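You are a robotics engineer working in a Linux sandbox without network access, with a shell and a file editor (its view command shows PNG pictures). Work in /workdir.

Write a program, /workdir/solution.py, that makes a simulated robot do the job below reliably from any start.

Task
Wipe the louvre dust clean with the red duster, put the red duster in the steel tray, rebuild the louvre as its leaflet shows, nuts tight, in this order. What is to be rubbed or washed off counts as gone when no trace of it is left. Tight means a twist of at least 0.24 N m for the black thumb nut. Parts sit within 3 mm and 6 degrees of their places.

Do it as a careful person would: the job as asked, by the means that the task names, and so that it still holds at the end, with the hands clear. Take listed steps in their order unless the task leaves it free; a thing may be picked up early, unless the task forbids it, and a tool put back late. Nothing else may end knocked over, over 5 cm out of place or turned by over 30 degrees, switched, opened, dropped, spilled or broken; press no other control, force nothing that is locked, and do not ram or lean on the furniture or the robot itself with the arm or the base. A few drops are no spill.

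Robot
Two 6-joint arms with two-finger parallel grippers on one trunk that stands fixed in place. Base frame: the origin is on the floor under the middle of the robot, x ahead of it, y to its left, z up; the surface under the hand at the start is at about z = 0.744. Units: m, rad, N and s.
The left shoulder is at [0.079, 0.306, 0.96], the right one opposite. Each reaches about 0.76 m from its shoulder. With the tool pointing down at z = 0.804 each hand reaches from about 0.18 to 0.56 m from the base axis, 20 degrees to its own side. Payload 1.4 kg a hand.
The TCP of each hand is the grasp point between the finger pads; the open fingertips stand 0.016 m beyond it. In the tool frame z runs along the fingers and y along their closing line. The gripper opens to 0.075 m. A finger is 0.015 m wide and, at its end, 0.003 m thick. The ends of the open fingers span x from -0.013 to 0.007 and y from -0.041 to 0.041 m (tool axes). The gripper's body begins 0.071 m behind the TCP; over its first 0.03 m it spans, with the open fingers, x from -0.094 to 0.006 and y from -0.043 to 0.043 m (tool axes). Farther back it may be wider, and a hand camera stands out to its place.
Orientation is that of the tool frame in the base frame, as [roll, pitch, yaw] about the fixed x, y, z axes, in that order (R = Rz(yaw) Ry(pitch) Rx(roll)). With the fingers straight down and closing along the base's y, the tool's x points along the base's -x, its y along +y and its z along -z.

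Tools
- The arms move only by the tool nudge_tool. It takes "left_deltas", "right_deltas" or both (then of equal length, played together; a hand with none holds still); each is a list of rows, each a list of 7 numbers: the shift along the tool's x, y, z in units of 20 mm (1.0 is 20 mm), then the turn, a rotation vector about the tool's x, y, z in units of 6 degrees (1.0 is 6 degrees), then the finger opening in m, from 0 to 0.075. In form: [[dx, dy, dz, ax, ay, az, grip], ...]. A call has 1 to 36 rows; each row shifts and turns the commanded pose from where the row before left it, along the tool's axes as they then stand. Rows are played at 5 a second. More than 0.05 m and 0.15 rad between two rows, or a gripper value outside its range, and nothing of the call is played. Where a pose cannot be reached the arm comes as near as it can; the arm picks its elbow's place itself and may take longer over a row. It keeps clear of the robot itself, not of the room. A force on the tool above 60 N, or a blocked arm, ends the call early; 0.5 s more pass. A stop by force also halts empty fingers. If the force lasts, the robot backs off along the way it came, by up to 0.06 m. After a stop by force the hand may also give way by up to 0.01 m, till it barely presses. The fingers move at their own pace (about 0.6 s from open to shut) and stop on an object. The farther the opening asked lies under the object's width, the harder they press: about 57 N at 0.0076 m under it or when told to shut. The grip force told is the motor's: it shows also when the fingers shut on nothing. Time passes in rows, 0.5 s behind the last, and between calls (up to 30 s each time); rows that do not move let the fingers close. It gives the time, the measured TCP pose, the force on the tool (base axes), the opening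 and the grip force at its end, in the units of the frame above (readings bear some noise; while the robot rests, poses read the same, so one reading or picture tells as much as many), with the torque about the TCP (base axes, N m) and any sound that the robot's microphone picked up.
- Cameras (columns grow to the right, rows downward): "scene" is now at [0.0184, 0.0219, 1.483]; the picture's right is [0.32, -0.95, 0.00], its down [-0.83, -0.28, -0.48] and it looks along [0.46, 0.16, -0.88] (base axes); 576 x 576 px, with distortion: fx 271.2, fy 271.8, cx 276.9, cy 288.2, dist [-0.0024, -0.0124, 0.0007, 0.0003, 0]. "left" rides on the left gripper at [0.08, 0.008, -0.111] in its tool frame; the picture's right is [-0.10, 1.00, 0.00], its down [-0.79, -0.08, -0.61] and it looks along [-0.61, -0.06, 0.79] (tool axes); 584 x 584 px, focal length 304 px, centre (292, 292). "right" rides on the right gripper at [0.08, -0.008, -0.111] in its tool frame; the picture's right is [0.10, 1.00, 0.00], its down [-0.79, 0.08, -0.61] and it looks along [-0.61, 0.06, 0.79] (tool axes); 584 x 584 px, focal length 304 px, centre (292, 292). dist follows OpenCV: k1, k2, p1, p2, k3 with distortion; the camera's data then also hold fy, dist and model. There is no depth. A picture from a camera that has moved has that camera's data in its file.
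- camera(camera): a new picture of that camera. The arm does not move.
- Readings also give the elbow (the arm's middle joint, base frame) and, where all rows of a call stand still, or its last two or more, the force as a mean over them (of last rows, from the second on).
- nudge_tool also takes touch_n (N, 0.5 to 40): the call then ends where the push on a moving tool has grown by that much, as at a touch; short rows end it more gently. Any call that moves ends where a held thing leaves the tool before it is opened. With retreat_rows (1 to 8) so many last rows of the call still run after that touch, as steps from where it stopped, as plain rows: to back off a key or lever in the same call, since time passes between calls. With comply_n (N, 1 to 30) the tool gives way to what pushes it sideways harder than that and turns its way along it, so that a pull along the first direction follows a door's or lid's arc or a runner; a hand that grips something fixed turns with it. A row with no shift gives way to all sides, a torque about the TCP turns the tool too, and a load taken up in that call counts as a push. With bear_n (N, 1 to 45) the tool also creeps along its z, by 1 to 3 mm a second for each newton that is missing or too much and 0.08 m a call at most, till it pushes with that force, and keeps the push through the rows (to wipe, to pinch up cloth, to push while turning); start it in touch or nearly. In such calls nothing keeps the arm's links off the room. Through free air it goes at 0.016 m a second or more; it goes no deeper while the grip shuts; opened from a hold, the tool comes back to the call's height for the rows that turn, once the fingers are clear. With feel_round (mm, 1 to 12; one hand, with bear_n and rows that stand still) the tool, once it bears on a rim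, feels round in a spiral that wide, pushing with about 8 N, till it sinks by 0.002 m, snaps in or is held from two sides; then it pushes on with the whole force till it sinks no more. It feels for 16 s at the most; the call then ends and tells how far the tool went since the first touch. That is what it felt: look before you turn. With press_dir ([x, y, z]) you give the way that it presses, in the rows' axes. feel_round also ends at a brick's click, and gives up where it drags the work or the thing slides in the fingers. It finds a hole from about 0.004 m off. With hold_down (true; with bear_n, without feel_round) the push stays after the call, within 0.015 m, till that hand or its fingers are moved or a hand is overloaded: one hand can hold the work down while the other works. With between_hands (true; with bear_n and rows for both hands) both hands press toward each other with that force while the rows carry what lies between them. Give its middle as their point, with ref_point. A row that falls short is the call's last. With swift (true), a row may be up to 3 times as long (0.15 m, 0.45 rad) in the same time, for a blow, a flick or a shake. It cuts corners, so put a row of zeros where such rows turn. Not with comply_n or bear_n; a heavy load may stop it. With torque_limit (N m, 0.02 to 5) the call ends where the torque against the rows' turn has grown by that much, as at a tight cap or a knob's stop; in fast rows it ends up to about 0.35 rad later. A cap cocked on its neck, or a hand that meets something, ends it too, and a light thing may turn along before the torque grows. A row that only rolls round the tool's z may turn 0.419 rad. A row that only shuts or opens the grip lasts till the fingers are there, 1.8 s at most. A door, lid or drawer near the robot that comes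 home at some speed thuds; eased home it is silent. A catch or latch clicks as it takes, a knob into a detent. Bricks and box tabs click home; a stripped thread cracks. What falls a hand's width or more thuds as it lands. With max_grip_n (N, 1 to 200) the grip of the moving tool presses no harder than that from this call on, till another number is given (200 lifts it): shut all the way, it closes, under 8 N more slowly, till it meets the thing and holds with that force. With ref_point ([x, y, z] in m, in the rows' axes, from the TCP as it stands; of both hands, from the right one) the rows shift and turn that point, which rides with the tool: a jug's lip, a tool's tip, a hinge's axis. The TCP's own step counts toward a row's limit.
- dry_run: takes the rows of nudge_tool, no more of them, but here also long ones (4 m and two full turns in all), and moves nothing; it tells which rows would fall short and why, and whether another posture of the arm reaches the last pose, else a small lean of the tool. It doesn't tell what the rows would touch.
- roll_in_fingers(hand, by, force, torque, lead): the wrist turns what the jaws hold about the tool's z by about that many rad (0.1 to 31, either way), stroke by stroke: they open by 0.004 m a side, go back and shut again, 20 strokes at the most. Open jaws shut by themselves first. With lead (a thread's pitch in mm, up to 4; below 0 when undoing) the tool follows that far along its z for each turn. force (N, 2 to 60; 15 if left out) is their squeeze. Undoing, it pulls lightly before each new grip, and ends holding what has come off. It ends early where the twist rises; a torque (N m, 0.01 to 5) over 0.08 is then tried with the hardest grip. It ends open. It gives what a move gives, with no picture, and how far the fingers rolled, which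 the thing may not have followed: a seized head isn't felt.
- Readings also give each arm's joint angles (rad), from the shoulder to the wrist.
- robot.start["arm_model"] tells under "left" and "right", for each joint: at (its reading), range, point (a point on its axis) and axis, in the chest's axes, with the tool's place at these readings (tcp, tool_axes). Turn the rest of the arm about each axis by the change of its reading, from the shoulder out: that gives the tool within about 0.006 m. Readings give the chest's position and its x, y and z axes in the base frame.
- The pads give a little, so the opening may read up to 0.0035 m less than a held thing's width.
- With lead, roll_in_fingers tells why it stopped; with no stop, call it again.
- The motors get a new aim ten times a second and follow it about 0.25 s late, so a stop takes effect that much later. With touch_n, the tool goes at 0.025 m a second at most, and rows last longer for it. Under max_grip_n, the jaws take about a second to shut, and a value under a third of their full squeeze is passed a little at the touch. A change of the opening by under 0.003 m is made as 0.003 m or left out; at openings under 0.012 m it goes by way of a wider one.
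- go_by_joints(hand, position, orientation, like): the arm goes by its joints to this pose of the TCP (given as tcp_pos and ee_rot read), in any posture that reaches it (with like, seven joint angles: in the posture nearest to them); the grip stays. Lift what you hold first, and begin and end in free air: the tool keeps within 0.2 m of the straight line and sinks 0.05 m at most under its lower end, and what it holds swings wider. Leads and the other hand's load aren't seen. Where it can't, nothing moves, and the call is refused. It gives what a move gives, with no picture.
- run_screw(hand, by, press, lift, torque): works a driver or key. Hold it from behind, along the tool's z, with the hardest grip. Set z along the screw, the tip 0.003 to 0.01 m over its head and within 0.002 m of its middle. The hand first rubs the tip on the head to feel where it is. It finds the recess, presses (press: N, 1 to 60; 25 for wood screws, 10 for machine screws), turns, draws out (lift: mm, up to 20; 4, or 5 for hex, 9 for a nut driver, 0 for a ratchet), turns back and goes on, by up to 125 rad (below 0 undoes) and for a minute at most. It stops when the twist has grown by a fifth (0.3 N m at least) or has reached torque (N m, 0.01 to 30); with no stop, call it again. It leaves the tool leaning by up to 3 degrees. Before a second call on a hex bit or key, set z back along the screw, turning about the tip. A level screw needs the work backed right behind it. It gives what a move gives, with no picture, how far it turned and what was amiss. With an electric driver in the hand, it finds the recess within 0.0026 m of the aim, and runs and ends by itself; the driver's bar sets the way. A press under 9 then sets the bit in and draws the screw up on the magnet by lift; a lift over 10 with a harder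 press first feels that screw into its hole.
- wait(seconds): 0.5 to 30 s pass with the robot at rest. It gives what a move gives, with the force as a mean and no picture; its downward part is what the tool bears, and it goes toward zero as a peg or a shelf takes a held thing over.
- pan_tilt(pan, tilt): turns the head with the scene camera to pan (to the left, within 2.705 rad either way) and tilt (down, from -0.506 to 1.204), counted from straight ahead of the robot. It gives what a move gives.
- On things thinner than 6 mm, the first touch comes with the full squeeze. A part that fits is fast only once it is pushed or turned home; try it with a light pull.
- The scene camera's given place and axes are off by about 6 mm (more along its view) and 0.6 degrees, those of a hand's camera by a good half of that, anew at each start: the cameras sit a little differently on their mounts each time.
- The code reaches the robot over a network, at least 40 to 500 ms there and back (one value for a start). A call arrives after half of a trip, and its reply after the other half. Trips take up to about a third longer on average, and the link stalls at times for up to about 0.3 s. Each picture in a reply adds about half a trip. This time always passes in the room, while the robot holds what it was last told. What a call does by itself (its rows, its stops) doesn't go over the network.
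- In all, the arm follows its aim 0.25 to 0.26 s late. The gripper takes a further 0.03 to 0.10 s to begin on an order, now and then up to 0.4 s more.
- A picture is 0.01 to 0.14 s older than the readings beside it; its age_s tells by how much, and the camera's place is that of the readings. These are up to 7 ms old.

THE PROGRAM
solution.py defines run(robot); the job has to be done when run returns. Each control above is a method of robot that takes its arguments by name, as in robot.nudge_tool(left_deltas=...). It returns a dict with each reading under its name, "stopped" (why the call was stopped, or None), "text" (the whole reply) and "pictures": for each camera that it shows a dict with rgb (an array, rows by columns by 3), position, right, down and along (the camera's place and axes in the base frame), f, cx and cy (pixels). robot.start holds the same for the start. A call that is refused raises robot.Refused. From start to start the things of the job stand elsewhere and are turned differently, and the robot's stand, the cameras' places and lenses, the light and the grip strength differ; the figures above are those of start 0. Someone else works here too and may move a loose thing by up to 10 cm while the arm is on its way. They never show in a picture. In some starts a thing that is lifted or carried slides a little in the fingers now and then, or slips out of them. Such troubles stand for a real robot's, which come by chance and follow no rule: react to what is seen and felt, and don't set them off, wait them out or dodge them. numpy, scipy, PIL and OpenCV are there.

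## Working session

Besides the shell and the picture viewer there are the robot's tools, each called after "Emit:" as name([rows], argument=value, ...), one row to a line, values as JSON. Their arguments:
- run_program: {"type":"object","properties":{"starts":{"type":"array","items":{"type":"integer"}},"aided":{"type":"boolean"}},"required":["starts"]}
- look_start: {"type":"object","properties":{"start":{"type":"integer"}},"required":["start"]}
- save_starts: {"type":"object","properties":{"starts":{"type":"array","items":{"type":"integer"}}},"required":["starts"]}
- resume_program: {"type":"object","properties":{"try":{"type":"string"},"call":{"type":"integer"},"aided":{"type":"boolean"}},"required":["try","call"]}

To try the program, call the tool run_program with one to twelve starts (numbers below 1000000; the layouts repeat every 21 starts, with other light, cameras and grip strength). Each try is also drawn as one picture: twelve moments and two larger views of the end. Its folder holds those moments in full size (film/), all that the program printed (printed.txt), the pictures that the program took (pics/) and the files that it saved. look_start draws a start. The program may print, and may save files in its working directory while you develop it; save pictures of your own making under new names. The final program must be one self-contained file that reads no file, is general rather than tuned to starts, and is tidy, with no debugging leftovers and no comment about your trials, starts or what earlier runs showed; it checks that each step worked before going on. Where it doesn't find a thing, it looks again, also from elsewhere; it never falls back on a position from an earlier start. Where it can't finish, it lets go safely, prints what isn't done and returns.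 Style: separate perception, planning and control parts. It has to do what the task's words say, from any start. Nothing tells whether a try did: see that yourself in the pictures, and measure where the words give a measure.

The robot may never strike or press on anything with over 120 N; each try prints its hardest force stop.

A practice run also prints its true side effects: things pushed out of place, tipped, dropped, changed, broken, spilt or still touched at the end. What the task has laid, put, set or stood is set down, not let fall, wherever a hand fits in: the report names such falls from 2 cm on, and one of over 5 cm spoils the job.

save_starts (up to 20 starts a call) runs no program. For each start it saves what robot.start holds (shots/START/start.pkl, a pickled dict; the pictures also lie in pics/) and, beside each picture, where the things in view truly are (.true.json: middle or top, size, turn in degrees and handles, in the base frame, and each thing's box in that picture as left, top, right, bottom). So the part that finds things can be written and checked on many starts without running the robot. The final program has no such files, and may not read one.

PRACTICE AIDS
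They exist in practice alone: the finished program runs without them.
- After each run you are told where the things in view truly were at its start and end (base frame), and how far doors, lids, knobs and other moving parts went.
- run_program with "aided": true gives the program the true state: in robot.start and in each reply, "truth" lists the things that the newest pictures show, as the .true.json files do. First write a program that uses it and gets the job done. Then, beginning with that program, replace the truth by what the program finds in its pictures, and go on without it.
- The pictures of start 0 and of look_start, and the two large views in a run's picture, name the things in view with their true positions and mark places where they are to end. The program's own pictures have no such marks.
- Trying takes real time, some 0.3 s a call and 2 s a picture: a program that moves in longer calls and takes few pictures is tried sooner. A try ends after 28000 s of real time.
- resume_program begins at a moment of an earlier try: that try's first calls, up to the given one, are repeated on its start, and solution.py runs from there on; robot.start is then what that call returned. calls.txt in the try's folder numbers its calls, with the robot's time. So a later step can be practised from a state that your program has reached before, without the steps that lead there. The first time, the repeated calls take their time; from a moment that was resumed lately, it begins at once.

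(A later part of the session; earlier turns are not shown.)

```bash
cd /workdir && cat src/00* src/10* src/20* 2>/dev/null
```

```text
"""Wipes the cooler louvre, puts the duster in the tray and rebuilds the louvre as its leaflet shows.

All places are kept in the louvre's own axes: u away from the robot, v to its left and z up from the
top of the frame, with the origin in the middle of the opening. Poses are 4 x 4 matrices.
"""
import copy
import itertools

import cv2
import numpy as np
from scipy import ndimage
from scipy.spatial.transform import Rotation

# ======================================================================================================
# Geometry
# ======================================================================================================

DEG = np.pi / 180
UP = np.array([0.0, 0.0, 1.0])


def rot(vector):
    vector = np.asarray(vector, float)
    return Rotation.from_rotvec(vector.reshape(-1, 3)).as_matrix().reshape(vector.shape + (3,))


def rot_about(axis, angle):
    return rot(np.multiply.outer(angle, np.eye(3)[axis]))


def rotvec(matrix):
    return Rotation.from_matrix(matrix.reshape(-1, 3, 3)).as_rotvec().reshape(matrix.shape[:-1])


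def pose(position=(0, 0, 0), rotation=np.eye(3)):
    position = np.asarray(position, float)
    result = np.zeros(np.broadcast_shapes(position.shape[:-1], rotation.shape[:-2]) + (4, 4))
    result[..., :3, :3], result[..., :3, 3], result[..., 3, 3] = rotation, position, 1
    return result


def flat_pose(u, v, z, yaw=0.0):
    return pose(np.stack(np.broadcast_arrays(u, v, z), -1), rot_about(2, yaw))


def inv(T):
    back = np.swapaxes(T[..., :3, :3], -1, -2)
    return pose(-(back @ T[..., :3, 3:])[..., 0], back)


def apply(T, points):
    return np.asarray(points, float) @ np.swapaxes(T[..., :3, :3], -1, -2) + T[..., None, :3, 3]


def place_of(T):
    return T[..., :3, 3]


def yaw_of(T):
    return np.arctan2(T[..., 1, 0], T[..., 0, 0])


def shifted(T, shift):
    return pose(shift) @ T


def raised(T, height):
    return shifted(T, np.multiply.outer(height, UP))


def twist(vector):
    """The pose of a small motion given as rotation vector and shift."""
    return pose(vector[..., 3:], rot(vector[..., :3]))


def untwist(T):
    return np.concatenate([rotvec(T[..., :3, :3]), place_of(T)], -1)


def blend(A, B, shares):
    turn = rotvec(A[:3, :3].T @ B[:3, :3])
    return pose(place_of(A) + np.outer(shares, place_of(B) - place_of(A)), A[:3, :3] @ rot(np.outer(shares, turn)))


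def grid(*ranges):
    return [axis.ravel() for axis in np.meshgrid(*ranges, indexing="ij")]


def span(limit, step):
    count = int(round(limit / step))
    return np.arange(-count, count + 1) * step


def norm(vectors):
    return np.linalg.norm(vectors, axis=-1)


def wrap(angle, period=2 * np.pi):
    return (angle + period / 2) % period - period / 2


def tool_axes(yaw, tilt=0.0, roll=0.0):
    """Fingers down and the camera looking along yaw; tilt swings the fingertips that way, roll aside."""
    return rot_about(2, yaw) @ rot_about(0, roll) @ rot_about(1, -np.asarray(tilt)) @ np.diag([-1.0, 1.0, -1.0])


class Kinematics:
    """One arm's joints, in the base frame. Every method takes whole arrays of poses or joint angles."""

    LOW = np.array([-2.583, -1.536, 0.035, -1.536, 0.035, -2.059])
    HIGH = np.array([3.019, 2.059, 3.054, 1.536, 3.107, 2.059])
    ZERO = np.array([0, 0, np.pi / 2, 0, np.pi / 2, 0])
    ZERO_TOOL = np.array([[0.0, 0, 1], [0, 1, 0], [-1, 0, 0]])
    SHOULDER, UPPER, FORE, WRIST = 0.02, 0.264, (0.245, 0.06), 0.074
    TOOL_TO_WRIST = np.array([-0.044, 0, -0.1662])
    MASSES = (0, 1.4, 1.0, 0.45, 0.35, 0.7)
    STRAIGHT_ELBOW = 0.42

    def __init__(self, side):
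        self.side = side
        self.root = np.array([0.06, 0.3 * side, 0.96])
        links = [(0, 0, 0), (self.SHOULDER, 0, 0), (0, 0, self.UPPER), (self.FORE[0], 0, self.FORE[1]),
                 (self.WRIST, 0, 0), (0, 0, 0), -self.ZERO_TOOL @ self.TOOL_TO_WRIST]
        self.points = self.root + np.cumsum(links, 0)
        self.axes = np.array([[0, 0, -side], [0, 1, 0], [0, 1, 0], [0, 1, 0], [0, 0, side], [-side, 0, 0]], float)

    def chain(self, q):
        """The joints' points with the TCP as the last, their axes, and the tool's axes."""
        turn, point = np.eye(3), np.broadcast_to(self.root, q.shape[:-1] + (3,))
        points, axes = [point], []
        for j in range(6):
            turn = turn @ rot((q[..., j, None] - self.ZERO[j]) * self.axes[j])
            axes.append(turn @ self.axes[j])
            points.append(points[-1] + turn @ (self.points[j + 1] - self.points[j]))
        return np.stack(points, -2), np.stack(axes, -2), turn @ self.ZERO_TOOL

    def forward(self, q):
        points, _, axes = self.chain(q)
        return pose(points[..., 6, :], axes)

    def inverse(self, T):
        """Joint angles; beyond reach the elbow reads as if it were bent backward."""
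        wrist = place_of(T) + T[..., :3, :3] @ self.TOOL_TO_WRIST - self.root
        swing = np.arctan2(wrist[..., 1], wrist[..., 0])
        R = rot_about(2, -swing) @ T[..., :3, :3] @ self.ZERO_TOOL.T
        pitch = np.arctan2(-R[..., 2, 0], R[..., 0, 0])
        aside = np.arcsin(np.clip(R[..., 1, 0], -1, 1))
        roll = np.arctan2(-R[..., 1, 2], R[..., 1, 1])
        out = norm(wrist[..., :2]) - self.SHOULDER - self.WRIST * np.cos(pitch)
        up = wrist[..., 2] + self.WRIST * np.sin(pitch)
        a, b, d = self.UPPER, np.hypot(*self.FORE), np.hypot(out, up)
        shoulder = np.arctan2(out, up) - np.arccos(np.clip((a * a + d * d - b * b) / (2 * a * d), -1, 1))
        bend = np.pi - np.arccos(np.clip((a * a + b * b - d * d) / (2 * a * b), -1, 1))
        elbow = bend + np.arctan2(self.FORE[1], self.FORE[0]) - 10 * np.maximum(d - a - b, 0)
        return np.stack([-self.side * swing, shoulder, elbow, pitch - shoulder - elbow + np.pi / 2,
                         np.pi / 2 + self.side * aside, -self.side * roll], -1)

    def slack(self, q):
        """The angle left to the nearest joint limit or to a straight elbow."""
        return np.minimum(np.minimum(q - self.LOW, self.HIGH - q).min(-1), q[..., 2] - self.STRAIGHT_ELBOW)

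    def weight_torques(self, q):
        points, axes, tool = self.chain(q)
        middles = (points[..., :-1, :] + points[..., 1:, :]) / 2
        torques = np.zeros(q.shape)
        for j in range(6):
            lever = np.einsum("k,...kj->...j", self.MASSES[j:], middles[..., j:, :] - points[..., j:j + 1, :])
            torques[..., j] = (np.cross(lever, -9.81 * UP) * axes[..., j, :]).sum(-1)
        return torques


# ======================================================================================================
# Shapes of the parts and of the hand
# ======================================================================================================

MM = 0.001
TABLE = -36 * MM
SLOTS = np.arange(4, -5, -1) * 28 * MM
STUDS = np.array([(87, 148.5), (87, -148.5), (-87, 148.5), (-87, -148.5)]) * MM
STUD_TOP = 20 * MM


def ring_of(corners, z=0.0):
    """The edges round a level face given in mm; counter-clockwise corners have the face inside."""
    points = np.c_[corners, np.full(len(corners), z)] * MM
    return list(zip(points, np.roll(points, -1, 0)))


def rectangle(u0, u1, v0, v1):
    return [(u0, v0), (u1, v0), (u1, v1), (u0, v1)]


def circle(radius, middle=(0, 0), count=24):
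    angles = np.arange(count) * 2 * np.pi / count
    return middle + radius * np.c_[np.cos(angles), np.sin(angles)]


def along_edges(edges, step, least=1):
    """Points spread over the edges, and the edges' directions there."""
    points, tangents = [], []
    for a, b in edges:
        count = max(least, int(norm(b - a) / step))
        points.append(a + np.outer(np.arange(1, count + 1) / (count + 1), b - a))
        tangents.append(np.tile((b - a) / norm(b - a), (count, 1)))
    return np.vstack(points), np.vstack(tangents)


class Box:
    """A block that hangs below the middle of its top face."""

    def __init__(self, place, size):
        self.middle, self.half = place @ pose([0, 0, -size[2] / 2]), np.asarray(size) / 2

    @classmethod
    def between(cls, u0, u1, v0, v1, z0, z1):
        return cls(pose([(u0 + u1) / 2, (v0 + v1) / 2, z1]), (u1 - u0, v1 - v0, z1 - z0))

    @classmethod
    def round_line(cls, a, b, radius):
        along = (a - b) / norm(a - b)
        axes = rot_about(2, np.arctan2(along[1], along[0])) @ rot_about(1, np.arccos(np.clip(along[2], -1, 1)))
        return cls(pose(a + radius * along, axes), (2 * radius, 2 * radius, norm(a - b) + 2 * radius))

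    def local(self, points):
        return (points - place_of(self.middle)) @ self.middle[:3, :3]

    def distance(self, points):
        beyond = np.abs(self.local(points)) - self.half
        return norm(np.maximum(beyond, 0)) + np.minimum(beyond.max(-1), 0)

    def hides(self, points, eye):
        start = self.local(eye)
        way = self.local(points) - start + 1e-12
        near, far = (-self.half - start) / way, (self.half - start) / way
        enters, leaves = np.minimum(near, far).max(-1), np.maximum(near, far).min(-1)
        return (enters < leaves) & (enters < 1) & (leaves > 0)

    def corners(self):
        return apply(self.middle, np.array(list(itertools.product((-1, 1), repeat=3))) * self.half)


class Shape:
    """A thing as the cameras see it: its edges, and the tones in which it stands out inside them."""

    def __init__(self, tones, edges, step, least=1):
        self.tones, self.edges = tones, along_edges(edges, step, least)

    def outline(self, eye):
        return self.edges


class Part:
    """A loose part. Its origin is the middle of its top face and its x runs along it."""

    def __init__(self, name, tones, size, holes=(), creases=False, stand=()):
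        self.name, self.tones, self.size, self.creases = name, tones, np.array(size) * MM, creases
        self.stand = np.array(stand) * MM
        self.rim = ring_of(rectangle(-size[0] / 2, size[0] / 2, -size[1] / 2, size[1] / 2))
        self.holes = [np.c_[circle(radius, (middle, 0), 16), np.zeros(16)] * MM for middle, radius in holes]

    def outline(self, eye):
        """The block's silhouette, its holes, and if they show, the creases between its top and its sides."""
        down = -self.size[2] * UP
        shown = [np.cross(b - a, UP) @ (eye - a) > 0 for a, b in self.rim]
        edges = []
        for i, (a, b) in enumerate(self.rim):
            if self.creases or not shown[i]:
                edges.append((a, b))
            if shown[i]:
                edges.append((a + down, b + down))
            if shown[i] != shown[i - 1]:
                edges.append((a, a + down) if shown[i] else (a + down, a))
        outlines = [along_edges(edges, 4 * MM, 4)]
        for hole in self.holes:
            outlines.append((hole, np.cross(hole - hole.mean(0), UP) / norm(hole[0] - hole.mean(0))))
        return tuple(np.vstack(column) for column in zip(*outlines))

    def box(self, place, margin=0.0):
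        return Box(raised(place, margin), self.size + 2 * margin)

    def stand_under(self, place):
        """Blocks for the rack that the part stands in; each is given by its x, its top, its length and width."""
        return [Box(place @ pose([x, 0, top]), (length, width, place[2, 3] + top - TABLE)) for x, top, length, width in self.stand]

    def skin(self):
        shares = grid(np.linspace(-0.5, 0.5, int(self.size[0] / 0.015) + 2), (-0.5, 0.5), (0, -1))
        return np.stack(shares, -1) * self.size


class Nut(Part):
    def outline(self, eye):
        """Where a cylinder's side is seen, its outline follows the lower rim, elsewhere the upper one."""
        radius, height = self.size[0] / 2, self.size[2]
        rim = np.c_[circle(radius, count=48), np.zeros(48)]
        faces_eye = (rim[:, :2] * (eye[:2] - rim[:, :2])).sum(1) > 0
        rim[faces_eye, 2] = -height
        keep = (faces_eye == np.roll(faces_eye, 1)) & (faces_eye == np.roll(faces_eye, -1))
        return rim[keep], np.cross(UP, rim[keep]) / radius


def frame_edges():
    half_opening = [(-85.1, -132), (-5.4, -132), (-5.4, -141.4), (5.4, -141.4), (5.4, -132), (85.1, -132)]
    half_band = [(119, -89.8), (141.1, -105.6), (143.5, -155.3), (154.3, -155.3)]
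    edges = ring_of(rectangle(-103, 158, -165, 165))
    edges += ring_of((half_opening + [(-u, -v) for u, v in half_opening])[::-1])
    edges += ring_of((half_band + [(u, -v) for u, v in half_band[::-1]])[::-1])
    sides = np.r_[-132, np.add.outer(SLOTS[::-1] / MM, [-3.56, 3.56]).ravel(), 132].reshape(-1, 2)
    for v0, v1 in sides:
        for tooth, back in ((rectangle(73.7, 82, v0, v1), 1), (rectangle(-82, -73.7, v0, v1), 3)):
            edges += [edge for i, edge in enumerate(ring_of(tooth, -4.3))
                      if i != back and np.abs(np.array(edge)[:, 1]).min() < 130 * MM]
    return edges


FRAME = Shape(["light"], frame_edges(), 5 * MM, 2)
FRAME_BLOCKS = [Box.between(*np.array(limits) * MM) for limits in (
    (-103, -73.7, -165, 165, -36, 0), (73.7, 158, -165, 165, -36, 0),
    (-103, 158, 132, 165, -36, 0), (-103, 158, -165, -132, -36, 0))]
STUD_BLOCKS = [Box(pose([u, v, STUD_TOP]), (0.006, 0.006, STUD_TOP)) for u, v in STUDS]
FRAME_FEET = [Box(pose([u, v, TABLE + 0.006]), (0.026, 0.018, 0.006)) for u in (-0.057, 0.112) for v in (-0.173, 0.173)]
VANE = Part("vane", ["light"], (168, 4, 26), creases=True,
            stand=[(-57, -15, 14, 58), (57, -15, 14, 58), (0, -27, 128, 58)])
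BAR = Part("tie bar", ["not green"], (280, 10, 16))
STRIP = Part("trim strip", ["blue"], (326, 29, 6), holes=[(-148.5, 4), (148.5, 4)],
             stand=[(-100, -6, 16, 60), (100, -6, 16, 60), (0, -13, 200, 60)])
NUT = Nut("thumb nut", ["dark"], (24, 24, 13))
TRAY = Part("tray", [], (170, 140, 22))
DUSTER = Part("duster", [], (130, 130, 35))


class Hand:
    """The gripper in its tool axes. A finger's y counts from its inner face."""

    FINGER_EDGE = np.array([(-44.5, 1.8, -28.5), (-11.7, -0.1, 8.7), (-1.2, 0.3, 18), (6, 0.5, 15.1),
                            (5.75, 2.7, 15.9), (5.7, 7.55, -10.9), (5.7, 21.3, -43.5)]) * MM
    FINGER_BLOCKS = [np.array([(-12, 0, 9), (-1.2, 0, 18), (6, 0, 16), (6, 3, 16), (-1.2, 3, 18), (-12, 3, 9),
                               (6, 0, -11), (6, 7.6, -11), (-29, 0, -11), (-29, 6, -11)]) * MM,
                     np.array([(6, 0, -11), (6, 7.6, -11), (-29, 0, -11), (-29, 6, -11), (6, 0, -53), (6, 25.5, -53),
                               (-70, 0, -53), (-70, 25.5, -53), (6, 0, -71), (6, 10, -71), (-80, 10, -71)]) * MM]
    BODY = Box.between(-0.094, 0.006, -0.052, 0.052, -0.101, -0.071)
    MOTOR = Box.between(-0.079, -0.009, -0.035, 0.035, -0.20, -0.101)
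    CAMERA = Box(pose([0.08, 0, -0.111], rot_about(1, -37.7 * DEG)), (0.044, 0.044, 0.026))
    TIP = 18 * MM
    OPEN = 0.075

    @classmethod
    def fingers(cls, points, opening):
        return [(points + [0, opening / 2, 0]) * [1, side, 1] for side in (-1, 1)]

    @classmethod
    def finger_shape(cls, opening):
        first, second = cls.fingers(cls.FINGER_EDGE, opening)
        edges = list(zip(first[:-1], first[1:])) + list(zip(second[1:], second[:-1]))
        return Shape(["dark"], edges, 2.5 * MM)

    @classmethod
    def blocks_in_view(cls, opening):
        fingers = [points for block in cls.FINGER_BLOCKS for points in cls.fingers(block, opening)]
        slider = Box.between(-0.06, 0.006, -opening / 2 - 0.026, opening / 2 + 0.026, -0.066, -0.055)
        neck = Box.between(-0.079, -0.009, -0.035, 0.035, -0.15, -0.101)
        return fingers + [box.corners() for box in (slider, cls.BODY, neck)]

    @classmethod
    def skin(cls, opening):
        """Points on the hand's edges, dense at the fingertips."""
        tip, root = cls.FINGER_BLOCKS
        lines = [(tip[a], tip[b]) for a, b in ((0, 8), (5, 9), (2, 6), (3, 7))]
        finger = np.vstack([tip, along_edges(lines, 5 * MM)[0], root[4:],
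                            along_edges([(root[a], root[a + 4]) for a in range(4)], 12 * MM)[0]])
        boxes = [apply(box.middle, np.array(list(itertools.product((-1, 0, 1), (-1, 0, 1), (-1, 1)))) * box.half)
                 for box in (cls.BODY, cls.MOTOR, cls.CAMERA)]
        return np.vstack(cls.fingers(finger, opening)), np.vstack(boxes)
```

```bash
cd /workdir && cat src/30* src/40*
```

```text
# ======================================================================================================
# Perception: pictures, and shapes fitted to them
# ======================================================================================================


class Picture:
    """A picture without distortion, its camera's pose, and the pixels that the robot itself covers."""

    def __init__(self, data):
        self.focal = np.array([data["f"], data.get("fy", data["f"])])
        self.centre = np.array([data["cx"], data["cy"]]) - 0.5
        self.raw = np.asarray(data["rgb"], np.float32)
        self.blind = np.zeros(self.raw.shape[:2], np.uint8)
        if data.get("dist") is not None:
            lens = np.array([[self.focal[0], 0, self.centre[0]], [0, self.focal[1], self.centre[1]], [0, 0, 1]])
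            self.raw = cv2.undistort(self.raw, lens, np.asarray(data["dist"], float))
            self.blind[self.raw.max(2) == 0] = 1
        axes = Rotation.from_matrix(np.c_[data["right"], data["down"], data["along"]]).as_matrix()
        self.told = self.camera = pose(data["position"], axes)
        self.balance(np.ones(3))

    def balance(self, white):
        self.rgb = cv2.GaussianBlur(self.raw * (white.mean() / white).astype(np.float32), (0, 0), 0.6)
        self.tones = {}

    def tone(self, name):
        if name not in self.tones:
            self.tones[name] = TONES[name](*cv2.split(self.rgb))
        return self.tones[name]

    def colour(self, name):
        if "colours" not in self.tones:
            self.tones["colours"] = colours_of(self)
        return self.tones["colours"][name]

    def share_of(self, colour, points):
        """How much of a colour there is at those of the points that show; None if few of them do."""
        seen = self.shows(points)
        return self.read(self.colour(colour), self.project(points[seen])).mean() if seen.mean() > 0.3 else None

    @property
    def eye(self):
        return place_of(self.camera)

    def in_camera(self, points):
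        return (points - self.eye) @ self.camera[:3, :3]

    def project(self, points):
        local = self.in_camera(points)
        return local[..., :2] / np.maximum(local[..., 2:], 1e-3) * self.focal + self.centre

    def on_level(self, pixels, z):
        rays = np.c_[(pixels - self.centre) / self.focal, np.ones(len(pixels))] @ self.camera[:3, :3].T
        return self.eye + rays * ((z - self.eye[2]) / np.minimum(rays[:, 2:], -1e-3))

    def normals(self, points, tangents):
        way = self.project(points + tangents * 1e-4) - self.project(points)
        return way[..., ::-1] * [1, -1] / (norm(way)[..., None] + 1e-12)

    @staticmethod
    def read(image, pixels, outside=0):
        flat = np.clip(pixels, -9, 9999).astype(np.float32).reshape(len(pixels), -1, 2)
        values = cv2.remap(image, flat, None, cv2.INTER_LINEAR, borderValue=outside)
        return values.reshape(pixels.shape[:-1] + image.shape[2:])

    def cover(self, blocks, margin):
        """Marks the pixels behind convex blocks, each given by its corners."""
        for corners in blocks:
            corners = corners[self.in_camera(corners)[:, 2] > 0.01]
            if len(corners) > 2:
                hull = cv2.convexHull(np.clip(self.project(corners), -3000, 3000).astype(np.int32))
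                cv2.fillConvexPoly(self.blind, hull, 1)
                cv2.polylines(self.blind, [hull], True, 1, 2 * margin + 1)

    def without(self, boxes, margin=1):
        """The same picture with these blocks blanked out."""
        other = copy.copy(self)
        other.blind = self.blind.copy()
        other.cover([box.corners() for box in boxes], margin)
        return other

    def shows(self, points, screens=()):
        pixels = self.project(points).reshape(-1, 2)
        inside = ((pixels > 3) & (pixels < np.array(self.blind.shape[::-1]) - 4)).all(-1)
        columns, rows = np.where(inside[:, None], pixels + 0.5, 0).astype(int).T
        seen = (inside & (self.blind[rows, columns] == 0)).reshape(points.shape[:-1])
        seen &= self.in_camera(points)[..., 2] > 0.02
        for box in screens:
            seen &= ~box.hides(points, self.eye)
        return seen


def lightness(r, g, b):
    return 0.4 * r + 0.4 * g + 0.2 * b


TONES = {
    "light": lightness,
    "dark": lambda r, g, b: -16 * np.sqrt(g + 1),
    "blue": lambda r, g, b: 32 * (np.sqrt(b + 1) - np.sqrt((r + g) / 2 + 1)),
    "yellow": lambda r, g, b: 1.5 * ((r + g) / 2 - b),
    "not green": lambda r, g, b: 40 * (np.sqrt((r + b) / 2 + 1) - np.sqrt(g + 1)),
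    "green over red": lambda r, g, b: np.log((g + 6) / (r + 6)),
    "blue over green": lambda r, g, b: np.log((b + 6) / (g + 6)),
}


def soft(value, low, high):
    return np.clip((value - low) / (high - low), 0, 1)


def colours_of(picture):
    """How much each pixel looks like the table, or like one of the things on it."""
    green_red, blue_green, light = (picture.tone(name) for name in ("green over red", "blue over green", "light"))
    table = soft(np.minimum(green_red, -blue_green), 0.04, 0.1)
    bare = (table > 0.9) & (picture.blind == 0)
    usual = np.percentile(light[bare], 60) if bare.sum() > 500 else 100
    weights = (bare & (light > 0.5 * usual))[::4, ::4]
    total, count = (ndimage.gaussian_filter(image * weights, 10) for image in (light[::4, ::4], np.float32(1)))
    light = light / cv2.resize(((total + 0.02 * usual) / (count + 0.02)).astype(np.float32), light.shape[::-1])
    red = soft(-green_red, 0.45, 0.7) * soft(blue_green, -0.42, -0.3)
    blue = soft(blue_green, 0.07, 0.17) * soft(green_red, -0.15, -0.05)
    wood = soft(-blue_green, 0.22, 0.32) * soft(-green_red, 0.08, 0.18)
    plain = (1 - table) * soft(-np.hypot(green_red, blue_green), -0.3, -0.2)
    steel = (1 - table) * (1 - red) * (1 - blue)
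    return {"table": table, "red": red, "blue": blue, "steel": steel, "beige": steel * (1 - wood) * soft(light, 0.7, 2.0),
            "black": soft(-light - 0.25 * table, -0.85, -0.55) * (1 - red) * (1 - 0.6 * blue) * (1 - 0.6 * wood),
            "grey": plain * soft(light, 0.35, 0.6) * soft(green_red, -0.12, -0.05)}


class Fit:
    """A shape laid onto the edges in a picture.

    The shape may move about a pivot, by as much as the covariance of such motions allows.
    """

    TRIALS = np.random.default_rng(0).normal(size=(24000, 6)).clip(-2.2, 2.2) * 1.2
    WEAKEST_EDGE = 4

    def __init__(self, picture, shape, place, covariance, pivot=None, screens=(), tones=None):
        self.picture, self.covariance, self.tones = picture, covariance, tones or shape.tones
        self.start = place if pivot is None else pivot
        self.in_pivot = inv(self.start) @ place
        points, tangents = shape.outline(apply(inv(place), [picture.eye])[0])
        free = ~np.any([np.zeros(len(points), bool)] + [box.hides(apply(place, points), picture.eye) for box in screens], 0)
        self.points, self.tangents = apply(self.in_pivot, points[free]), tangents[free] @ self.in_pivot[:3, :3].T
        self.total, self.pivot = len(points), self.start
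        self.matched = self.seen = 0
        self.information = np.zeros((6, 6))
        if picture.shows(apply(self.start, self.points)).sum() >= 6:
            self.search()

    @property
    def place(self):
        return self.pivot @ self.in_pivot

    @property
    def share(self):
        return self.matched / max(self.seen, 1)

    @property
    def motion(self):
        return untwist(inv(self.start) @ self.pivot)

    def slopes(self, pivot, normals):
        """How far each point moves across its edge, in pixels, for each small motion of the pivot."""
        local = self.picture.in_camera(apply(pivot, self.points))
        scaled = normals * self.picture.focal / np.maximum(local[:, 2:], 1e-3)
        pull = np.c_[scaled, -(scaled * local[:, :2]).sum(1) / np.maximum(local[:, 2], 1e-3)]
        pull = pull @ self.picture.camera[:3, :3].T @ pivot[:3, :3]
        return np.c_[np.cross(self.points, pull), pull]

    def search(self):
        world = apply(self.start, self.points)
        shown = self.picture.shows(world)
        slopes = self.slopes(self.start, self.picture.normals(world, self.tangents @ self.start[:3, :3].T))[shown]
        doubt = np.sqrt(np.einsum("ni,ij,nj->n", slopes, self.covariance, slopes).mean())
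        if doubt < 1.5:
            guesses, radii = [self.start], (4, 3, 2.5)
        else:
            guesses = [self.start] + self.guesses(doubt, slopes)
            radii = (10, 7, 5, 3.5, 2.5, 2.5) if doubt > 10 else (5, 3.5, 2.5, 2.5)
        results = [self.refine(pivot, radii) for pivot in guesses]
        _, self.pivot, self.matched, self.seen, self.information = max(results, key=lambda result: result[0])

    def guesses(self, doubt, slopes):
        """The few motions, out of many tried, that lay the outline best onto the blurred picture."""
        picture = self.picture
        motions = self.TRIALS[:int(np.clip(150 * doubt ** 2, 1500, len(self.TRIALS)))]
        motions = motions @ np.linalg.cholesky(self.covariance).T
        world = apply(self.start, self.points)
        near = np.flatnonzero(np.abs(picture.project(world) - picture.centre).max(1) < picture.centre.max() + 2 * doubt)
        near = near[np.linspace(0, len(near) - 1, min(len(near), 130)).astype(int)]
        normals = picture.normals(world[near], self.tangents[near] @ self.start[:3, :3].T)
        pivots = self.start @ twist(motions)
        pixels, agreement = picture.project(apply(pivots, self.points[near])), 0
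        for tone in self.tones:
            blurred = cv2.GaussianBlur(picture.tone(tone), (0, 0), float(np.clip(doubt / 5, 1.2, 2.5)))
            slope = np.dstack(np.gradient(blurred)[::-1])
            slope *= ((picture.blind == 0) / np.sqrt((slope ** 2).sum(2) + 9))[..., None].astype(np.float32)
            agreement = np.maximum(agreement, (picture.read(slope, pixels) * normals).sum(-1))
        scores = (agreement ** 2).sum(1)
        metric, chosen = slopes.T @ slopes / len(slopes), []
        for _ in range(5):
            best = scores.argmax()
            chosen.append(pivots[best])
            apart = motions - motions[best]
            scores[((apart @ metric) * apart).sum(1) < max(2.5, doubt / 3) ** 2] = -1
        return chosen

    def measure(self, pivot, radius):
        """The strongest rise of the tone near each point: where it is, its normal, and whether there is one."""
        picture = self.picture
        world = apply(pivot, self.points)
        pixels, normals = picture.project(world), picture.normals(world, self.tangents @ pivot[:3, :3].T)
        steps = np.arange(-radius - 1, radius + 1.01, 0.5)
        across = pixels[:, None] + normals[:, None] * steps[:, None]
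        aside = (normals[:, ::-1] * [-1.5, 1.5])[:, None]
        profiles = np.array([sum(picture.read(picture.tone(tone), across + k * aside) for k in (-1, 0, 1)) / 3
                             for tone in self.tones])
        rise, steps = (profiles[..., 2:] - profiles[..., :-2]).max(0), steps[1:-1]
        peak = (rise * (1 - 0.4 * (steps / radius) ** 2))[:, 1:-1].argmax(1) + 1
        before, at, after = (rise[np.arange(len(peak)), peak + k] for k in (-1, 0, 1))
        offset = steps[peak] + np.clip(0.25 * (before - after) / np.minimum(before - 2 * at + after, -1e-6), -0.5, 0.5)
        shown = picture.shows(world)
        return pixels + normals * offset[:, None], normals, shown & (at > self.WEAKEST_EDGE), shown

    def refine(self, pivot, radii):
        prior = np.linalg.inv(self.covariance)
        for radius in radii:
            edges, normals, found, shown = self.measure(pivot, radius)
            for _ in range(4):
                misses = ((self.picture.project(apply(pivot, self.points)) - edges) * normals).sum(1)
                slopes = self.slopes(pivot, normals)
                weights = found / (max(radius / 5, 0.45) ** 2 + misses ** 2) / 4
                information = slopes.T @ (slopes * weights[:, None])
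                motion = untwist(inv(self.start) @ pivot)
                pivot = pivot @ twist(-np.linalg.solve(information + prior, slopes.T @ (weights * misses) + prior @ motion))
        matched = int((found & (np.abs(misses) < 1.1)).sum())
        merit = matched - 0.3 * (shown.sum() - matched) - 0.6 * motion @ prior @ motion
        return merit, pivot, matched, int(shown.sum()), information


def spread(turn, shift):
    """The covariance of a motion, from its turns in degrees and its shifts in mm."""
    return np.diag(np.r_[np.broadcast_to(turn, 3) * DEG, np.broadcast_to(shift, 3) * MM] ** 2)


class TopView:
    """A picture seen from above, as it would be if all in it lay at one height."""

    def __init__(self, picture, z, area, step, solids=()):
        self.picture, self.z, self.step = picture, z, step
        us, vs = np.arange(area[0], area[1], step), np.arange(area[2], area[3], step)
        self.points = np.stack(np.meshgrid(us, vs, [z], indexing="ij"), -1)[:, :, 0]
        self.pixels, self.seen = picture.project(self.points), picture.shows(self.points)
        self.known = np.any([self.seen] + [box.distance(self.points) < 0 for box in solids], 0)

    def read(self, image):
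        return self.picture.read(np.asarray(image, np.float32), self.pixels)

    def stencil(self, rectangles, yaw, reach):
        """The cells that rectangles cover when they are turned by yaw about the stencil's middle."""
        local = np.stack(np.meshgrid(span(reach, self.step), span(reach, self.step), indexing="ij"), -1)
        local = local @ rot_about(2, yaw)[:2, :2]
        covered = np.zeros(local.shape[:2])
        for u0, u1, v0, v1 in np.array(rectangles) * MM:
            inside = np.minimum(local - (u0, v0), (u1, v1) - local).min(-1)
            covered = np.maximum(covered, np.clip(inside / self.step + 0.5, 0, 1))
        return covered.astype(np.float32)

    def matches(self, likeness, inside, around, yaws, least, apart, most):
        """Places where likeness is high in the rectangles inside and low in the rest of those around."""
        likeness, seen = self.read(likeness) * self.seen, self.known.astype(np.float32)
        reach = norm(np.abs(around).reshape(-1, 2, 2).max(2)).max() * MM
        scores = []
        for yaw in yaws:
            core = self.stencil(inside, yaw, reach)
            means = []
            for stencil in (core, np.maximum(self.stencil(around, yaw, reach) - core, 0)):
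                total, count = (cv2.filter2D(image, -1, stencil, borderType=cv2.BORDER_CONSTANT) for image in (likeness, seen))
                means.append((total / np.maximum(count, 1), count / stencil.sum()))
            scores.append((means[0][0] - means[1][0]) * np.sqrt(np.clip(means[0][1], 0, 1)))
        turn, score = np.argmax(scores, 0), np.max(scores, 0)
        places = []
        while len(places) < most and score.max() > least:
            cell = np.unravel_index(score.argmax(), score.shape)
            places.append(flat_pose(*self.points[cell], yaws[turn[cell]]))
            score[(np.abs(apply(inv(places[-1]), self.points)[..., :2]) < np.array(apart) * MM).all(-1)] = -1
        return places


# ======================================================================================================
# Perception: where the hands truly are
# ======================================================================================================


class Calibration:
    """Turns one arm's readings into true poses, as learnt from its camera's views of the frame.

    The unknowns are the pose of the arm's root, the joints' offsets, their sag under the arm's weight
    and the camera's seat. What they leave unexplained in the latest view is applied near that view.
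    """

    USUAL = np.r_[np.zeros(12), np.array([0, 0.04, 0.03, 0.5, 1.4, 0]) * DEG, np.zeros(6)]
    DOUBT = np.r_[np.array([1.2, 1.2, 1.8]) * DEG, np.array([15, 15, 12]) * MM, np.array([0.01, 1, 1, 3, 3, 3]) * DEG,
                  np.array([0.01, 0.06, 0.08, 0.5, 0.8, 0.01]) * DEG, np.full(3, 0.1 * DEG), np.full(3, 0.3 * MM)]
    PLAY = spread(0.13, 0.5)
    NEARBY = 0.6

    def __init__(self, kinematics, base, mount):
        self.kinematics, self.mount = kinematics, mount
        self.root, self.from_root = base @ pose(kinematics.root), pose(-kinematics.root)
        self.values, self.covariance = self.USUAL.copy(), np.diag(self.DOUBT ** 2)
        self.views = []
        self.latest, self.rest = np.zeros(6), np.zeros(6)

    def bend(self, q, values):
        return values[..., 6:12] + values[..., 12:18] * self.kinematics.weight_torques(q)

    def base(self, values):
        return self.root @ twist(values[..., :6]) @ self.from_root

    def modelled(self, q, values):
        return self.base(values) @ self.kinematics.forward(q + self.bend(q, values)) @ self.seat(values)

    def seat(self, values):
        return self.mount @ twist(values[..., 18:])

    def leftover(self, q):
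        """The unexplained part of the latest view as a motion in tool axes, fading with distance from it."""
        seat = self.seat(self.values)
        share = np.exp(-(norm(q - self.latest) / self.NEARBY) ** 2)
        return seat @ twist(np.multiply.outer(share, self.rest)) @ inv(seat)

    def tool(self, q):
        return self.modelled(q, self.values) @ inv(self.seat(self.values)) @ self.leftover(q)

    def camera(self, q):
        return self.tool(q) @ self.seat(self.values)

    def rough_joints(self, tool):
        """The readings at which the tool has this pose, to about a millimetre."""
        q = self.kinematics.inverse(inv(self.base(self.values)) @ tool)
        return q - self.bend(q, self.values)

    def joints(self, tool):
        q = self.rough_joints(tool)
        for _ in range(2):
            q = self.kinematics.inverse(inv(self.base(self.values)) @ tool @ inv(self.leftover(q))) - self.bend(q, self.values)
        return q

    def slopes(self, q):
        """The camera's modelled poses, and their motions for a change in each unknown."""
        cameras = self.modelled(q[:, None], self.values + np.vstack([0 * self.DOUBT, np.diag(self.DOUBT * 1e-3)]))
        return cameras[:, 0], np.swapaxes(untwist(inv(cameras[:, :1]) @ cameras[:, 1:]), 1, 2) / (self.DOUBT * 1e-3)

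    def doubt(self, q):
        slopes = self.slopes(q[None])[1][0]
        return slopes @ self.covariance @ slopes.T + self.PLAY

    def learn(self, q, camera, information):
        information = np.linalg.solve(np.eye(6) + information @ self.PLAY, information)
        self.views = self.views[:10] + self.views[10:][-70:] + [(q, camera, information)]
        joints, cameras, informations = (np.array(column) for column in zip(*self.views))
        for _ in range(4 if len(self.views) < 6 else 2):
            modelled, slopes = self.slopes(joints)
            misses = untwist(inv(modelled) @ cameras)
            surprise = np.einsum("ni,nij,nj->n", misses, informations, misses)
            trust = 1 / (1 + surprise / max(20, 3 * np.median(surprise))) if len(self.views) > 5 else np.ones(len(joints))
            weighted = np.einsum("n,nia,nij->naj", trust, slopes, informations)
            self.covariance = np.linalg.inv(np.einsum("naj,njb->ab", weighted, slopes) + np.diag(self.DOUBT ** -2.0))
            pull = np.einsum("naj,nj->a", weighted, misses) - (self.values - self.USUAL) / self.DOUBT ** 2
            self.values = self.values + self.covariance @ pull
        self.latest, self.rest = q, untwist(inv(self.modelled(q, self.values)) @ camera)


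def camera_mount(picture, tool, opening):
    """The camera's true pose in tool axes, from the outline of the open fingers in its picture."""
    picture.camera = inv(tool) @ picture.told
    fit = Fit(picture, Hand.finger_shape(opening), pose(), spread(0.25, 3.2), picture.camera)
    return inv(fit.place) @ picture.camera if fit.share > 0.5 else picture.camera
```

```bash
cd /workdir && cat src/50* src/60*
```

```text
# ======================================================================================================
# Perception: finding things
# ======================================================================================================

BARE_FRAME = np.array([(u, v, 0) for u in range(-60, 61, 10) for v in (-158, -150, 150, 158)]
                      + [(u, v, 0) for u in (107, 113) for v in range(-150, 151, 10)]) * MM
BARE_TABLE = np.array([(u, v, -36) for u in (-135, -40, 0, 40, 225) for v in range(-110, 111, 10)]) * MM
WORK_AREA = (-0.22, 0.64, -0.72, 0.72)


def find_frame(picture):
    """The frame's pose in the base frame from a scene picture, or None."""
    view = TopView(picture, 0.744 - TABLE, (0.1, 0.8, -0.6, 0.8), 0.005)
    whiteness = picture.rgb.min(2)
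    whiteness = np.clip(whiteness / np.percentile(view.read(whiteness)[view.seen], 95), 0, 1)
    rails = [(-103, -75, -165, 165), (75, 119, -165, 165), (-103, 158, -165, -132), (-103, 158, 132, 165)]
    places = view.matches(whiteness, rails, [(-130, 185, -190, 190)], span(45, 3) * DEG, 0.1, (20, 20), 4)
    fits = [Fit(picture, FRAME, place, spread((0.6, 0.6, 2), (6, 6, 10))) for place in places]
    best = max(fits, key=lambda fit: fit.matched, default=None)
    return best.place if best and best.matched > 0.6 * best.total else None


def white_in(picture, screens):
    """The colour of the frame's top in this picture, or None if too little of it shows."""
    points = BARE_FRAME[picture.shows(BARE_FRAME, screens)]
    if len(points) < 12:
        return None
    colours = picture.read(picture.raw, picture.project(points))
    white = np.median(colours[colours.sum(1) >= np.median(colours.sum(1))], 0)
    return white / white.mean() if 60 < white.max() < 248 else None


def hue_of(picture):
    return np.dstack([picture.tone("green over red"), picture.tone("blue over green")])


def opened(mask, cells):
    return cv2.morphologyEx(mask.astype(np.uint8), cv2.MORPH_OPEN, np.ones((cells, cells), np.uint8)) > 0


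def closed(mask, cells):
    return cv2.morphologyEx(mask.astype(np.uint8), cv2.MORPH_CLOSE, np.ones((cells, cells), np.uint8)) > 0


def largest_patch(mask):
    labels, count = ndimage.label(mask)
    return labels == np.bincount(labels[mask]).argmax() if count else mask


def find_furniture(picture):
    """The table's extent, and blocks for the leaflet that leans on it behind the frame."""
    view = TopView(picture, TABLE, WORK_AREA, 0.004)
    hue = cv2.GaussianBlur(view.read(hue_of(picture)), (0, 0), 1)
    own_hue = np.median(picture.read(hue_of(picture), picture.project(BARE_TABLE[picture.shows(BARE_TABLE, FRAME_BLOCKS)])), 0)
    green = norm(hue - own_hue) < 0.42 * norm(own_hue)
    cells = view.points[opened(green & (view.points[..., 0] > -0.1), 5)]
    table = np.array([-0.16, np.percentile(cells[:, 0], 99.9), *np.percentile(cells[:, 1], [0.05, 99.95])])

    light = view.read(picture.tone("light"))
    paper = (light > 1.25 * np.median(light[green])) & (norm(hue) < 0.6 * norm(own_hue)) & view.seen
    paper &= (view.points[..., 0] > 0.2) & (view.points[..., 0] < table[1])
    paper = largest_patch(opened(closed(opened(paper, 2), 5), 12))
    if paper.sum() < 1500:
        return table, []
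    columns = np.flatnonzero(paper.any(0))
    foot = view.points[paper.argmax(0)[columns], columns]
    lines = []
    for yaw in span(30, 0.5) * DEG:
        ahead = foot @ rot_about(2, yaw)[:, 0]
        lines.append(((ahead < np.percentile(ahead, 8) + 0.007).sum(), yaw, np.percentile(ahead, 8)))
    _, yaw, ahead = max(lines)
    local = foot @ rot_about(2, yaw)
    ends = local[local[:, 0] < ahead + 0.015, 1]
    middle = flat_pose(0, 0, TABLE, yaw) @ pose([ahead, (ends.min() + ends.max()) / 2, 0], rot_about(1, 25 * DEG))
    return table, [Box(middle @ pose([0.1, 0, 0.31]), (0.2, max(np.ptp(ends), 0.42) + 0.02, 0.33))]


class Search:
    """How one kind of part is looked for: by its colour in a top view first, then by its edges."""

    def __init__(self, part, colour, least, level, count, step, border, yaws):
        self.part, self.colour, self.least, self.level, self.count = part, colour, least, level * MM, count
        self.step, self.yaws = step * MM, yaws * DEG
        length, width = part.size[:2] / 2 / MM
        self.inside = [(-length, length, -width, width)]
        self.around = [(-length - border, length + border, -width - border, width + border)]
        self.apart = (1.6 * length, max(1.6 * width, 12))

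    def overlap(self, place, other):
        return (np.abs(place_of(inv(place) @ other)[:2]) < np.array(self.apart) * MM).all()

    def rough_places(self, picture, area):
        view = TopView(picture, self.level, area, 4 * self.step)
        if not view.seen.any():
            return []
        cells, reach = view.points[view.seen][:, :2], self.part.size[0] / 4 + 0.01
        low, high = np.maximum(cells.min(0) - reach, area[::2]), np.minimum(cells.max(0) + reach, area[1::2])
        view = TopView(picture, self.level, np.c_[low, high].ravel(), self.step, FRAME_BLOCKS)
        return view.matches(picture.colour(self.colour), self.inside, self.around, self.yaws, self.least, self.apart, self.count + 4)

    def fits(self, picture, area):
        """All such parts within an area, the plainest first."""
        doubt = spread((0.1, 0.1, 1.2), (2 + 25 * self.part.size[0], 2 + self.step / MM / 2, 1))
        fits = [Fit(picture, self.part, place, doubt) for place in self.rough_places(picture, area)]
        found = []
        for fit in sorted(filter(self.holds, fits), key=lambda fit: -fit.matched):
            if not any(self.overlap(other.place, fit.place) for other in found):
                found.append(fit)
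        return found[:self.count]

    def holds(self, fit):
        """Whether a fit shows enough of the part's edges, its colour all along it and the table round it."""
        if fit.seen < 0.35 * fit.total or fit.share < 0.5:
            return False
        if not len(self.part.stand):
            ring = along_edges(ring_of(rectangle(*self.around[0])), 3 * MM)[0] - self.part.size[2] * UP
            green = fit.picture.share_of("table", apply(fit.place, ring))
            if green is not None and green < 0.4:
                return False
        points = apply(fit.place, np.stack(grid(np.linspace(-0.4, 0.4, 24), (-0.2, 0.2), [0]), -1) * self.part.size)
        shares = [fit.picture.share_of(self.colour, piece) for piece in np.split(points, 4)]
        shares = [share for share in shares if share is not None]
        return len(shares) > 1 and np.mean(shares) > self.least and min(shares) > 0.25 * np.mean(shares)


SEARCHES = {search.part: search for search in (
    Search(STRIP, "blue", 0.3, level=-18, count=2, step=4, border=14, yaws=span(40, 2)),
    Search(VANE, "beige", 0.1, level=-2.5, count=9, step=2, border=6, yaws=span(30, 1.5)),
    Search(BAR, "grey", 0.25, level=-20, count=1, step=3, border=22, yaws=np.arange(0, 180, 2)),
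    Search(NUT, "black", 0.25, level=-23, count=4, step=2, border=12, yaws=np.zeros(1)))}


def find_tray(picture, area):
    """The tray's pose, or None. Of all that has its size, it alone is smooth inside."""
    view = TopView(picture, TABLE + 0.012, area, 0.004)
    length, width = TRAY.size[:2] / 2 / MM
    roughness = norm(np.dstack(np.gradient(np.log(cv2.GaussianBlur(view.read(picture.tone("light")), (0, 0), 0.7) + 10))))
    for place in view.matches(picture.colour("steel"), [(-length, length, -width, width)],
                              [(-length - 16, length + 16, -width - 16, width + 16)], span(88, 4) * DEG, 0.3, (100, 100), 4):
        floor = (np.abs(apply(inv(place), view.points)[..., :2]) < 0.3 * TRAY.size[:2]).all(-1)
        if view.seen[floor].mean() > 0.6 and np.median(roughness[floor & view.seen]) < 0.04:
            return raised(place, TABLE + TRAY.size[2] - view.z)
    return None


def find_duster(picture, area):
    """The points of the table that the duster covers and how far each lies from its hem, or None."""
    view = TopView(picture, TABLE + 0.015, area, 0.004)
    red = largest_patch(closed(opened((view.read(picture.colour("red")) > 0.5) & view.seen, 3), 5))
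    if red.sum() * view.step ** 2 < 0.004:
        return None
    return view.points[red], ndimage.distance_transform_edt(ndimage.binary_fill_holes(red))[red] * view.step


BAND = np.stack(grid(np.arange(123, 151, 1.5), np.arange(-102, 103, 1.5), [0]), -1) * MM
BAND = BAND[np.abs(BAND[:, 1]) < 0.085 + 0.7 * (BAND[:, 0] - 0.119)]


def dust_in(picture):
    """For each point of the blue band: whether it is seen steeply enough to judge it, and whether it is dusty."""
    pixels = picture.project(BAND)
    near_duster = cv2.dilate(opened(picture.colour("red") > 0.3, 3).astype(np.float32), np.ones((15, 15)))
    steep = picture.eye[2] > 0.6 * norm(picture.eye - BAND)
    seen = picture.shows(BAND) & steep & (picture.read(near_duster, pixels) == 0)
    if seen.sum() < 60:
        return seen & False, seen & False
    tan = picture.read(cv2.GaussianBlur(-hue_of(picture).sum(2), (0, 0), 1.5), pixels)
    return seen, seen & (tan > min(np.percentile(tan[seen], 40) + 0.2, -0.12))


class Thing:
    """A part, where it was last seen, and how much of it showed."""

    def __init__(self, part, place, sight=1.0):
        self.part, self.place, self.sight, self.fitted = part, place, sight, False
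        self.stand = part.stand_under(place)

    def box(self, margin=0.0):
        return self.part.box(self.place, margin)

    @property
    def on_frame(self):
        u, v, z = place_of(self.place)
        return self.part in SEARCHES and -0.11 < u < 0.16 and abs(v) < 0.165 and z > -0.008

    def is_same_as(self, other):
        search = SEARCHES.get(self.part)
        return search is None or search.count == 1 or search.overlap(self.place, other.place)


class Cloth(Thing):
    def __init__(self, points, hem_distances):
        super().__init__(DUSTER, pose([*points.mean(0)[:2], TABLE + DUSTER.size[2]]))
        self.points, self.hem_distances = points, hem_distances

    def lies_in(self, tray):
        local = apply(inv(tray.place), self.points)[:, :2]
        return (np.abs(local) < TRAY.size[:2] / 2 + 0.008).all(1).mean() > 0.85 and norm(local.mean(0)) < 0.035


def things_in(picture, part, area):
    if part is DUSTER:
        cloth = find_duster(picture, area)
        return [] if cloth is None else [Cloth(*cloth)]
    if part is TRAY:
        place = find_tray(picture, area)
        return [] if place is None else [Thing(TRAY, place)]
    return [Thing(part, flat_pose(*place_of(fit.place), yaw_of(fit.place)), fit.seen / fit.total)
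            for fit in SEARCHES[part].fits(picture, area)]


def seated_place(picture, part, goal, tones, screens):
    """Where a part is seen that should be in its seat but may have stuck on its way down; or None."""
    sunk = [Box(raised(block.middle, block.half[2] - 0.005), 2 * block.half) for block in FRAME_BLOCKS]
    pitch = 0.3 if part is NUT else 0.008 / part.size[0] / DEG
    fit = Fit(picture, part, goal, spread((0.5, pitch, 0.25), (0.5, 0.4, 5)), screens=sunk + screens, tones=tones)
    return fit.place if fit.share > 0.4 else None


# ======================================================================================================
# Planning: what stands in the room, and how to keep clear of it
# ======================================================================================================


class Room:
    """All that a hand must not run into, as blocks."""

    BODY_MARGIN = 0.006
    WRIST_RADIUS = 0.045

    def __init__(self, base):
        self.platform = Box(base @ pose([0.03, 0, 0.895]), (0.23, 0.83, 0.04))
        self.table = np.array([-0.15, 0.3, -0.4, 0.4])
        self.leaflet, self.idle_arm, self.things, self.held = [], [], [], None

    def all_of(self, part, fitted=False):
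        return [thing for thing in self.things if thing.part is part and thing.fitted == fitted]

    def tall_blocks(self):
        """The leaflet, the robot itself, and the walls, which may begin right behind the table and to its left."""
        walls = [Box.between(-2, 2, self.table[3] + 0.01, 2, -1, 2), Box.between(self.table[1] + 0.01, 2, -2, 2, -1, 2)]
        return walls + self.leaflet + self.idle_arm + [self.platform]

    def blocks(self, without=()):
        return self.tall_blocks() + self.low_blocks(without)

    def low_blocks(self, without=()):
        loose = [thing.box() for thing in self.things if thing not in without and thing is not self.held]
        return FRAME_BLOCKS + STUD_BLOCKS + FRAME_FEET + loose + [box for thing in self.things for box in thing.stand]

    def all_but(self, part):
        """Blocks for all on the table that is known not to be a loose part of this kind."""
        others = [thing for thing in self.things if (thing.part is not part or thing.fitted) and thing.part is not DUSTER]
        stands = [box for thing in others if thing.part is not part for box in thing.stand]
        return FRAME_BLOCKS + STUD_BLOCKS + FRAME_FEET + self.leaflet + stands + [thing.box(0.002) for thing in others]

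    def area_round(self, point, reach):
        return np.clip(np.repeat(point[:2], 2) + reach * np.array([-1, 1, -1, 1]), np.repeat(self.table[::2], 2), np.repeat(self.table[1::2], 2))

    @staticmethod
    def distance(points, blocks, limit=0.07):
        """For each row of points, how near it comes to a block; nothing counts beyond the limit."""
        nearest = np.full(len(points), limit)
        middles = points.mean(1)
        sizes = norm(points - middles[:, None]).max(1)
        for block in blocks:
            near = block.distance(middles) < sizes + nearest
            if near.any():
                nearest[near] = np.minimum(nearest[near], block.distance(points[near]).min(1))
        return nearest

    def clearance(self, tools, opening, without=(), load=None, table=True):
        """How far the hand, and the points of a load in tool axes, stay from everything at each pose."""
        fingers, body = Hand.skin(opening)
        fingers, body = apply(tools, fingers if load is None else np.vstack([fingers, load])), apply(tools, body)
        blocks = self.blocks(without)
        wrist = apply(tools, [Kinematics.TOOL_TO_WRIST, (-0.044, 0, -0.24)])
        gaps = [self.distance(fingers, blocks), self.distance(body, blocks) - self.BODY_MARGIN,
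                self.distance(wrist, self.tall_blocks(), 0.12) - self.WRIST_RADIUS, body[..., 2].min(1) - TABLE - self.BODY_MARGIN]
        return np.min(gaps + [fingers[..., 2].min(1) - TABLE] * table, 0)


def eased(count):
    return (1 - np.cos(np.pi * np.arange(1, count + 1) / count)) / 2


def route(room, calibration, start, goal, opening, load=None):
    """Joint angles from start to goal, arched as little as keeps the hand clear; and how clear it stays."""
    shares = np.linspace(0, 1, 41)
    straight = start + np.outer(shares, goal - start)
    arch = np.sin(np.pi * shares)[:, None] ** 0.8
    best = None
    for lift, draw in ((0, 0), (0.08, 0), (0.16, 0), (0.16, 0.12), (0.3, 0.1), (0.3, 0.3), (0.45, 0.15), (0.5, 0.45), (0.7, 0.5)):
        path = straight + arch * [0, -lift, draw, lift - draw, 0, 0]
        path = np.clip(path, Kinematics.LOW + 0.02, Kinematics.HIGH - 0.02)
        tools = calibration.tool(path)
        gaps = room.clearance(tools, opening, load=load)
        travel = np.r_[0, np.cumsum(norm(np.diff(place_of(tools), axis=0)))]
        wanted = np.minimum(0.025, np.minimum(gaps[0] + 0.15 * travel, gaps[-1] + 0.15 * (travel[-1] - travel)))
        lack = (wanted - gaps).max()
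        if best is None or lack < best[0] - 0.001:
            best = lack, path, gaps.min()
        if lack < 0.002:
            break
    return best[1:]


def parking_place(room, calibration):
    """The hand drawn in beside its shoulder, swung as far outward as the room allows."""
    kinematics = calibration.kinematics
    swings = kinematics.side * np.arange(90, -21, -10) * DEG
    tools = pose(kinematics.root + np.c_[0.24 * np.cos(swings), 0.24 * np.sin(swings), np.full(len(swings), 0.03)],
                 tool_axes(swings, 5 * DEG))
    joints = kinematics.inverse(tools)
    gaps = np.minimum.accumulate(room.clearance(calibration.tool(joints), Hand.OPEN)[::-1])[::-1]
    return joints[np.argmax(gaps >= min(0.04, gaps.max()))]


def viewpoint(room, calibration, now, points, yaw=None, nearest=0.13, gap=0.03, load=None):
    """Joint angles from which the camera sees the points steeply and large; and a cost, infinite if there are none."""
    points = np.atleast_2d(points)
    middle = points.mean(0)
    outward = middle - place_of(calibration.root)
    heading = np.arctan2(outward[1], outward[0])
    yaws, tilts, distances, leads = grid(heading + span(105, 15) * DEG, np.arange(0, 46, 9) * DEG,
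                                         nearest * 1.2 ** np.arange(7), np.array([8, 16, 24]) * DEG)
    axes = tool_axes(yaws, tilts)
    rays = (axes @ np.c_[-np.sin(leads), 0 * leads, np.cos(leads)][..., None])[..., 0]
    tools = pose(middle - rays * distances[:, None] - axes @ place_of(calibration.mount), axes)
    joints = calibration.rough_joints(tools)
    seen = apply(inv(tools @ calibration.mount), points)
    seen = seen[..., :2] / np.maximum(seen[..., 2:], 1e-3)
    missed = ((np.abs(seen[..., 0]) > 0.88) | (seen[..., 1] < -0.88) | (seen[..., 1] > -0.17)).mean(1)
    costs = 1.5 * (tilts + leads) ** 2 + 1.5 * np.log(distances / nearest) + 8 * missed + 0.15 * norm(joints - now)
    costs += 0.2 * np.abs(yaws - heading) if yaw is None else np.abs(wrap(yaws - yaw))
    costs[(calibration.kinematics.slack(joints) < 0.08) | (norm(place_of(tools)[:, :2] - place_of(calibration.root)[:2]) < 0.17)] = np.inf
    for batch in np.array_split(np.argsort(costs)[:np.isfinite(costs).sum()], 12):
        clear = batch[room.clearance(tools[batch], Hand.OPEN, load=load) > gap] if len(batch) else batch
        if len(clear):
            return joints[clear[0]], costs[clear[0]]
    return None, np.inf
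```

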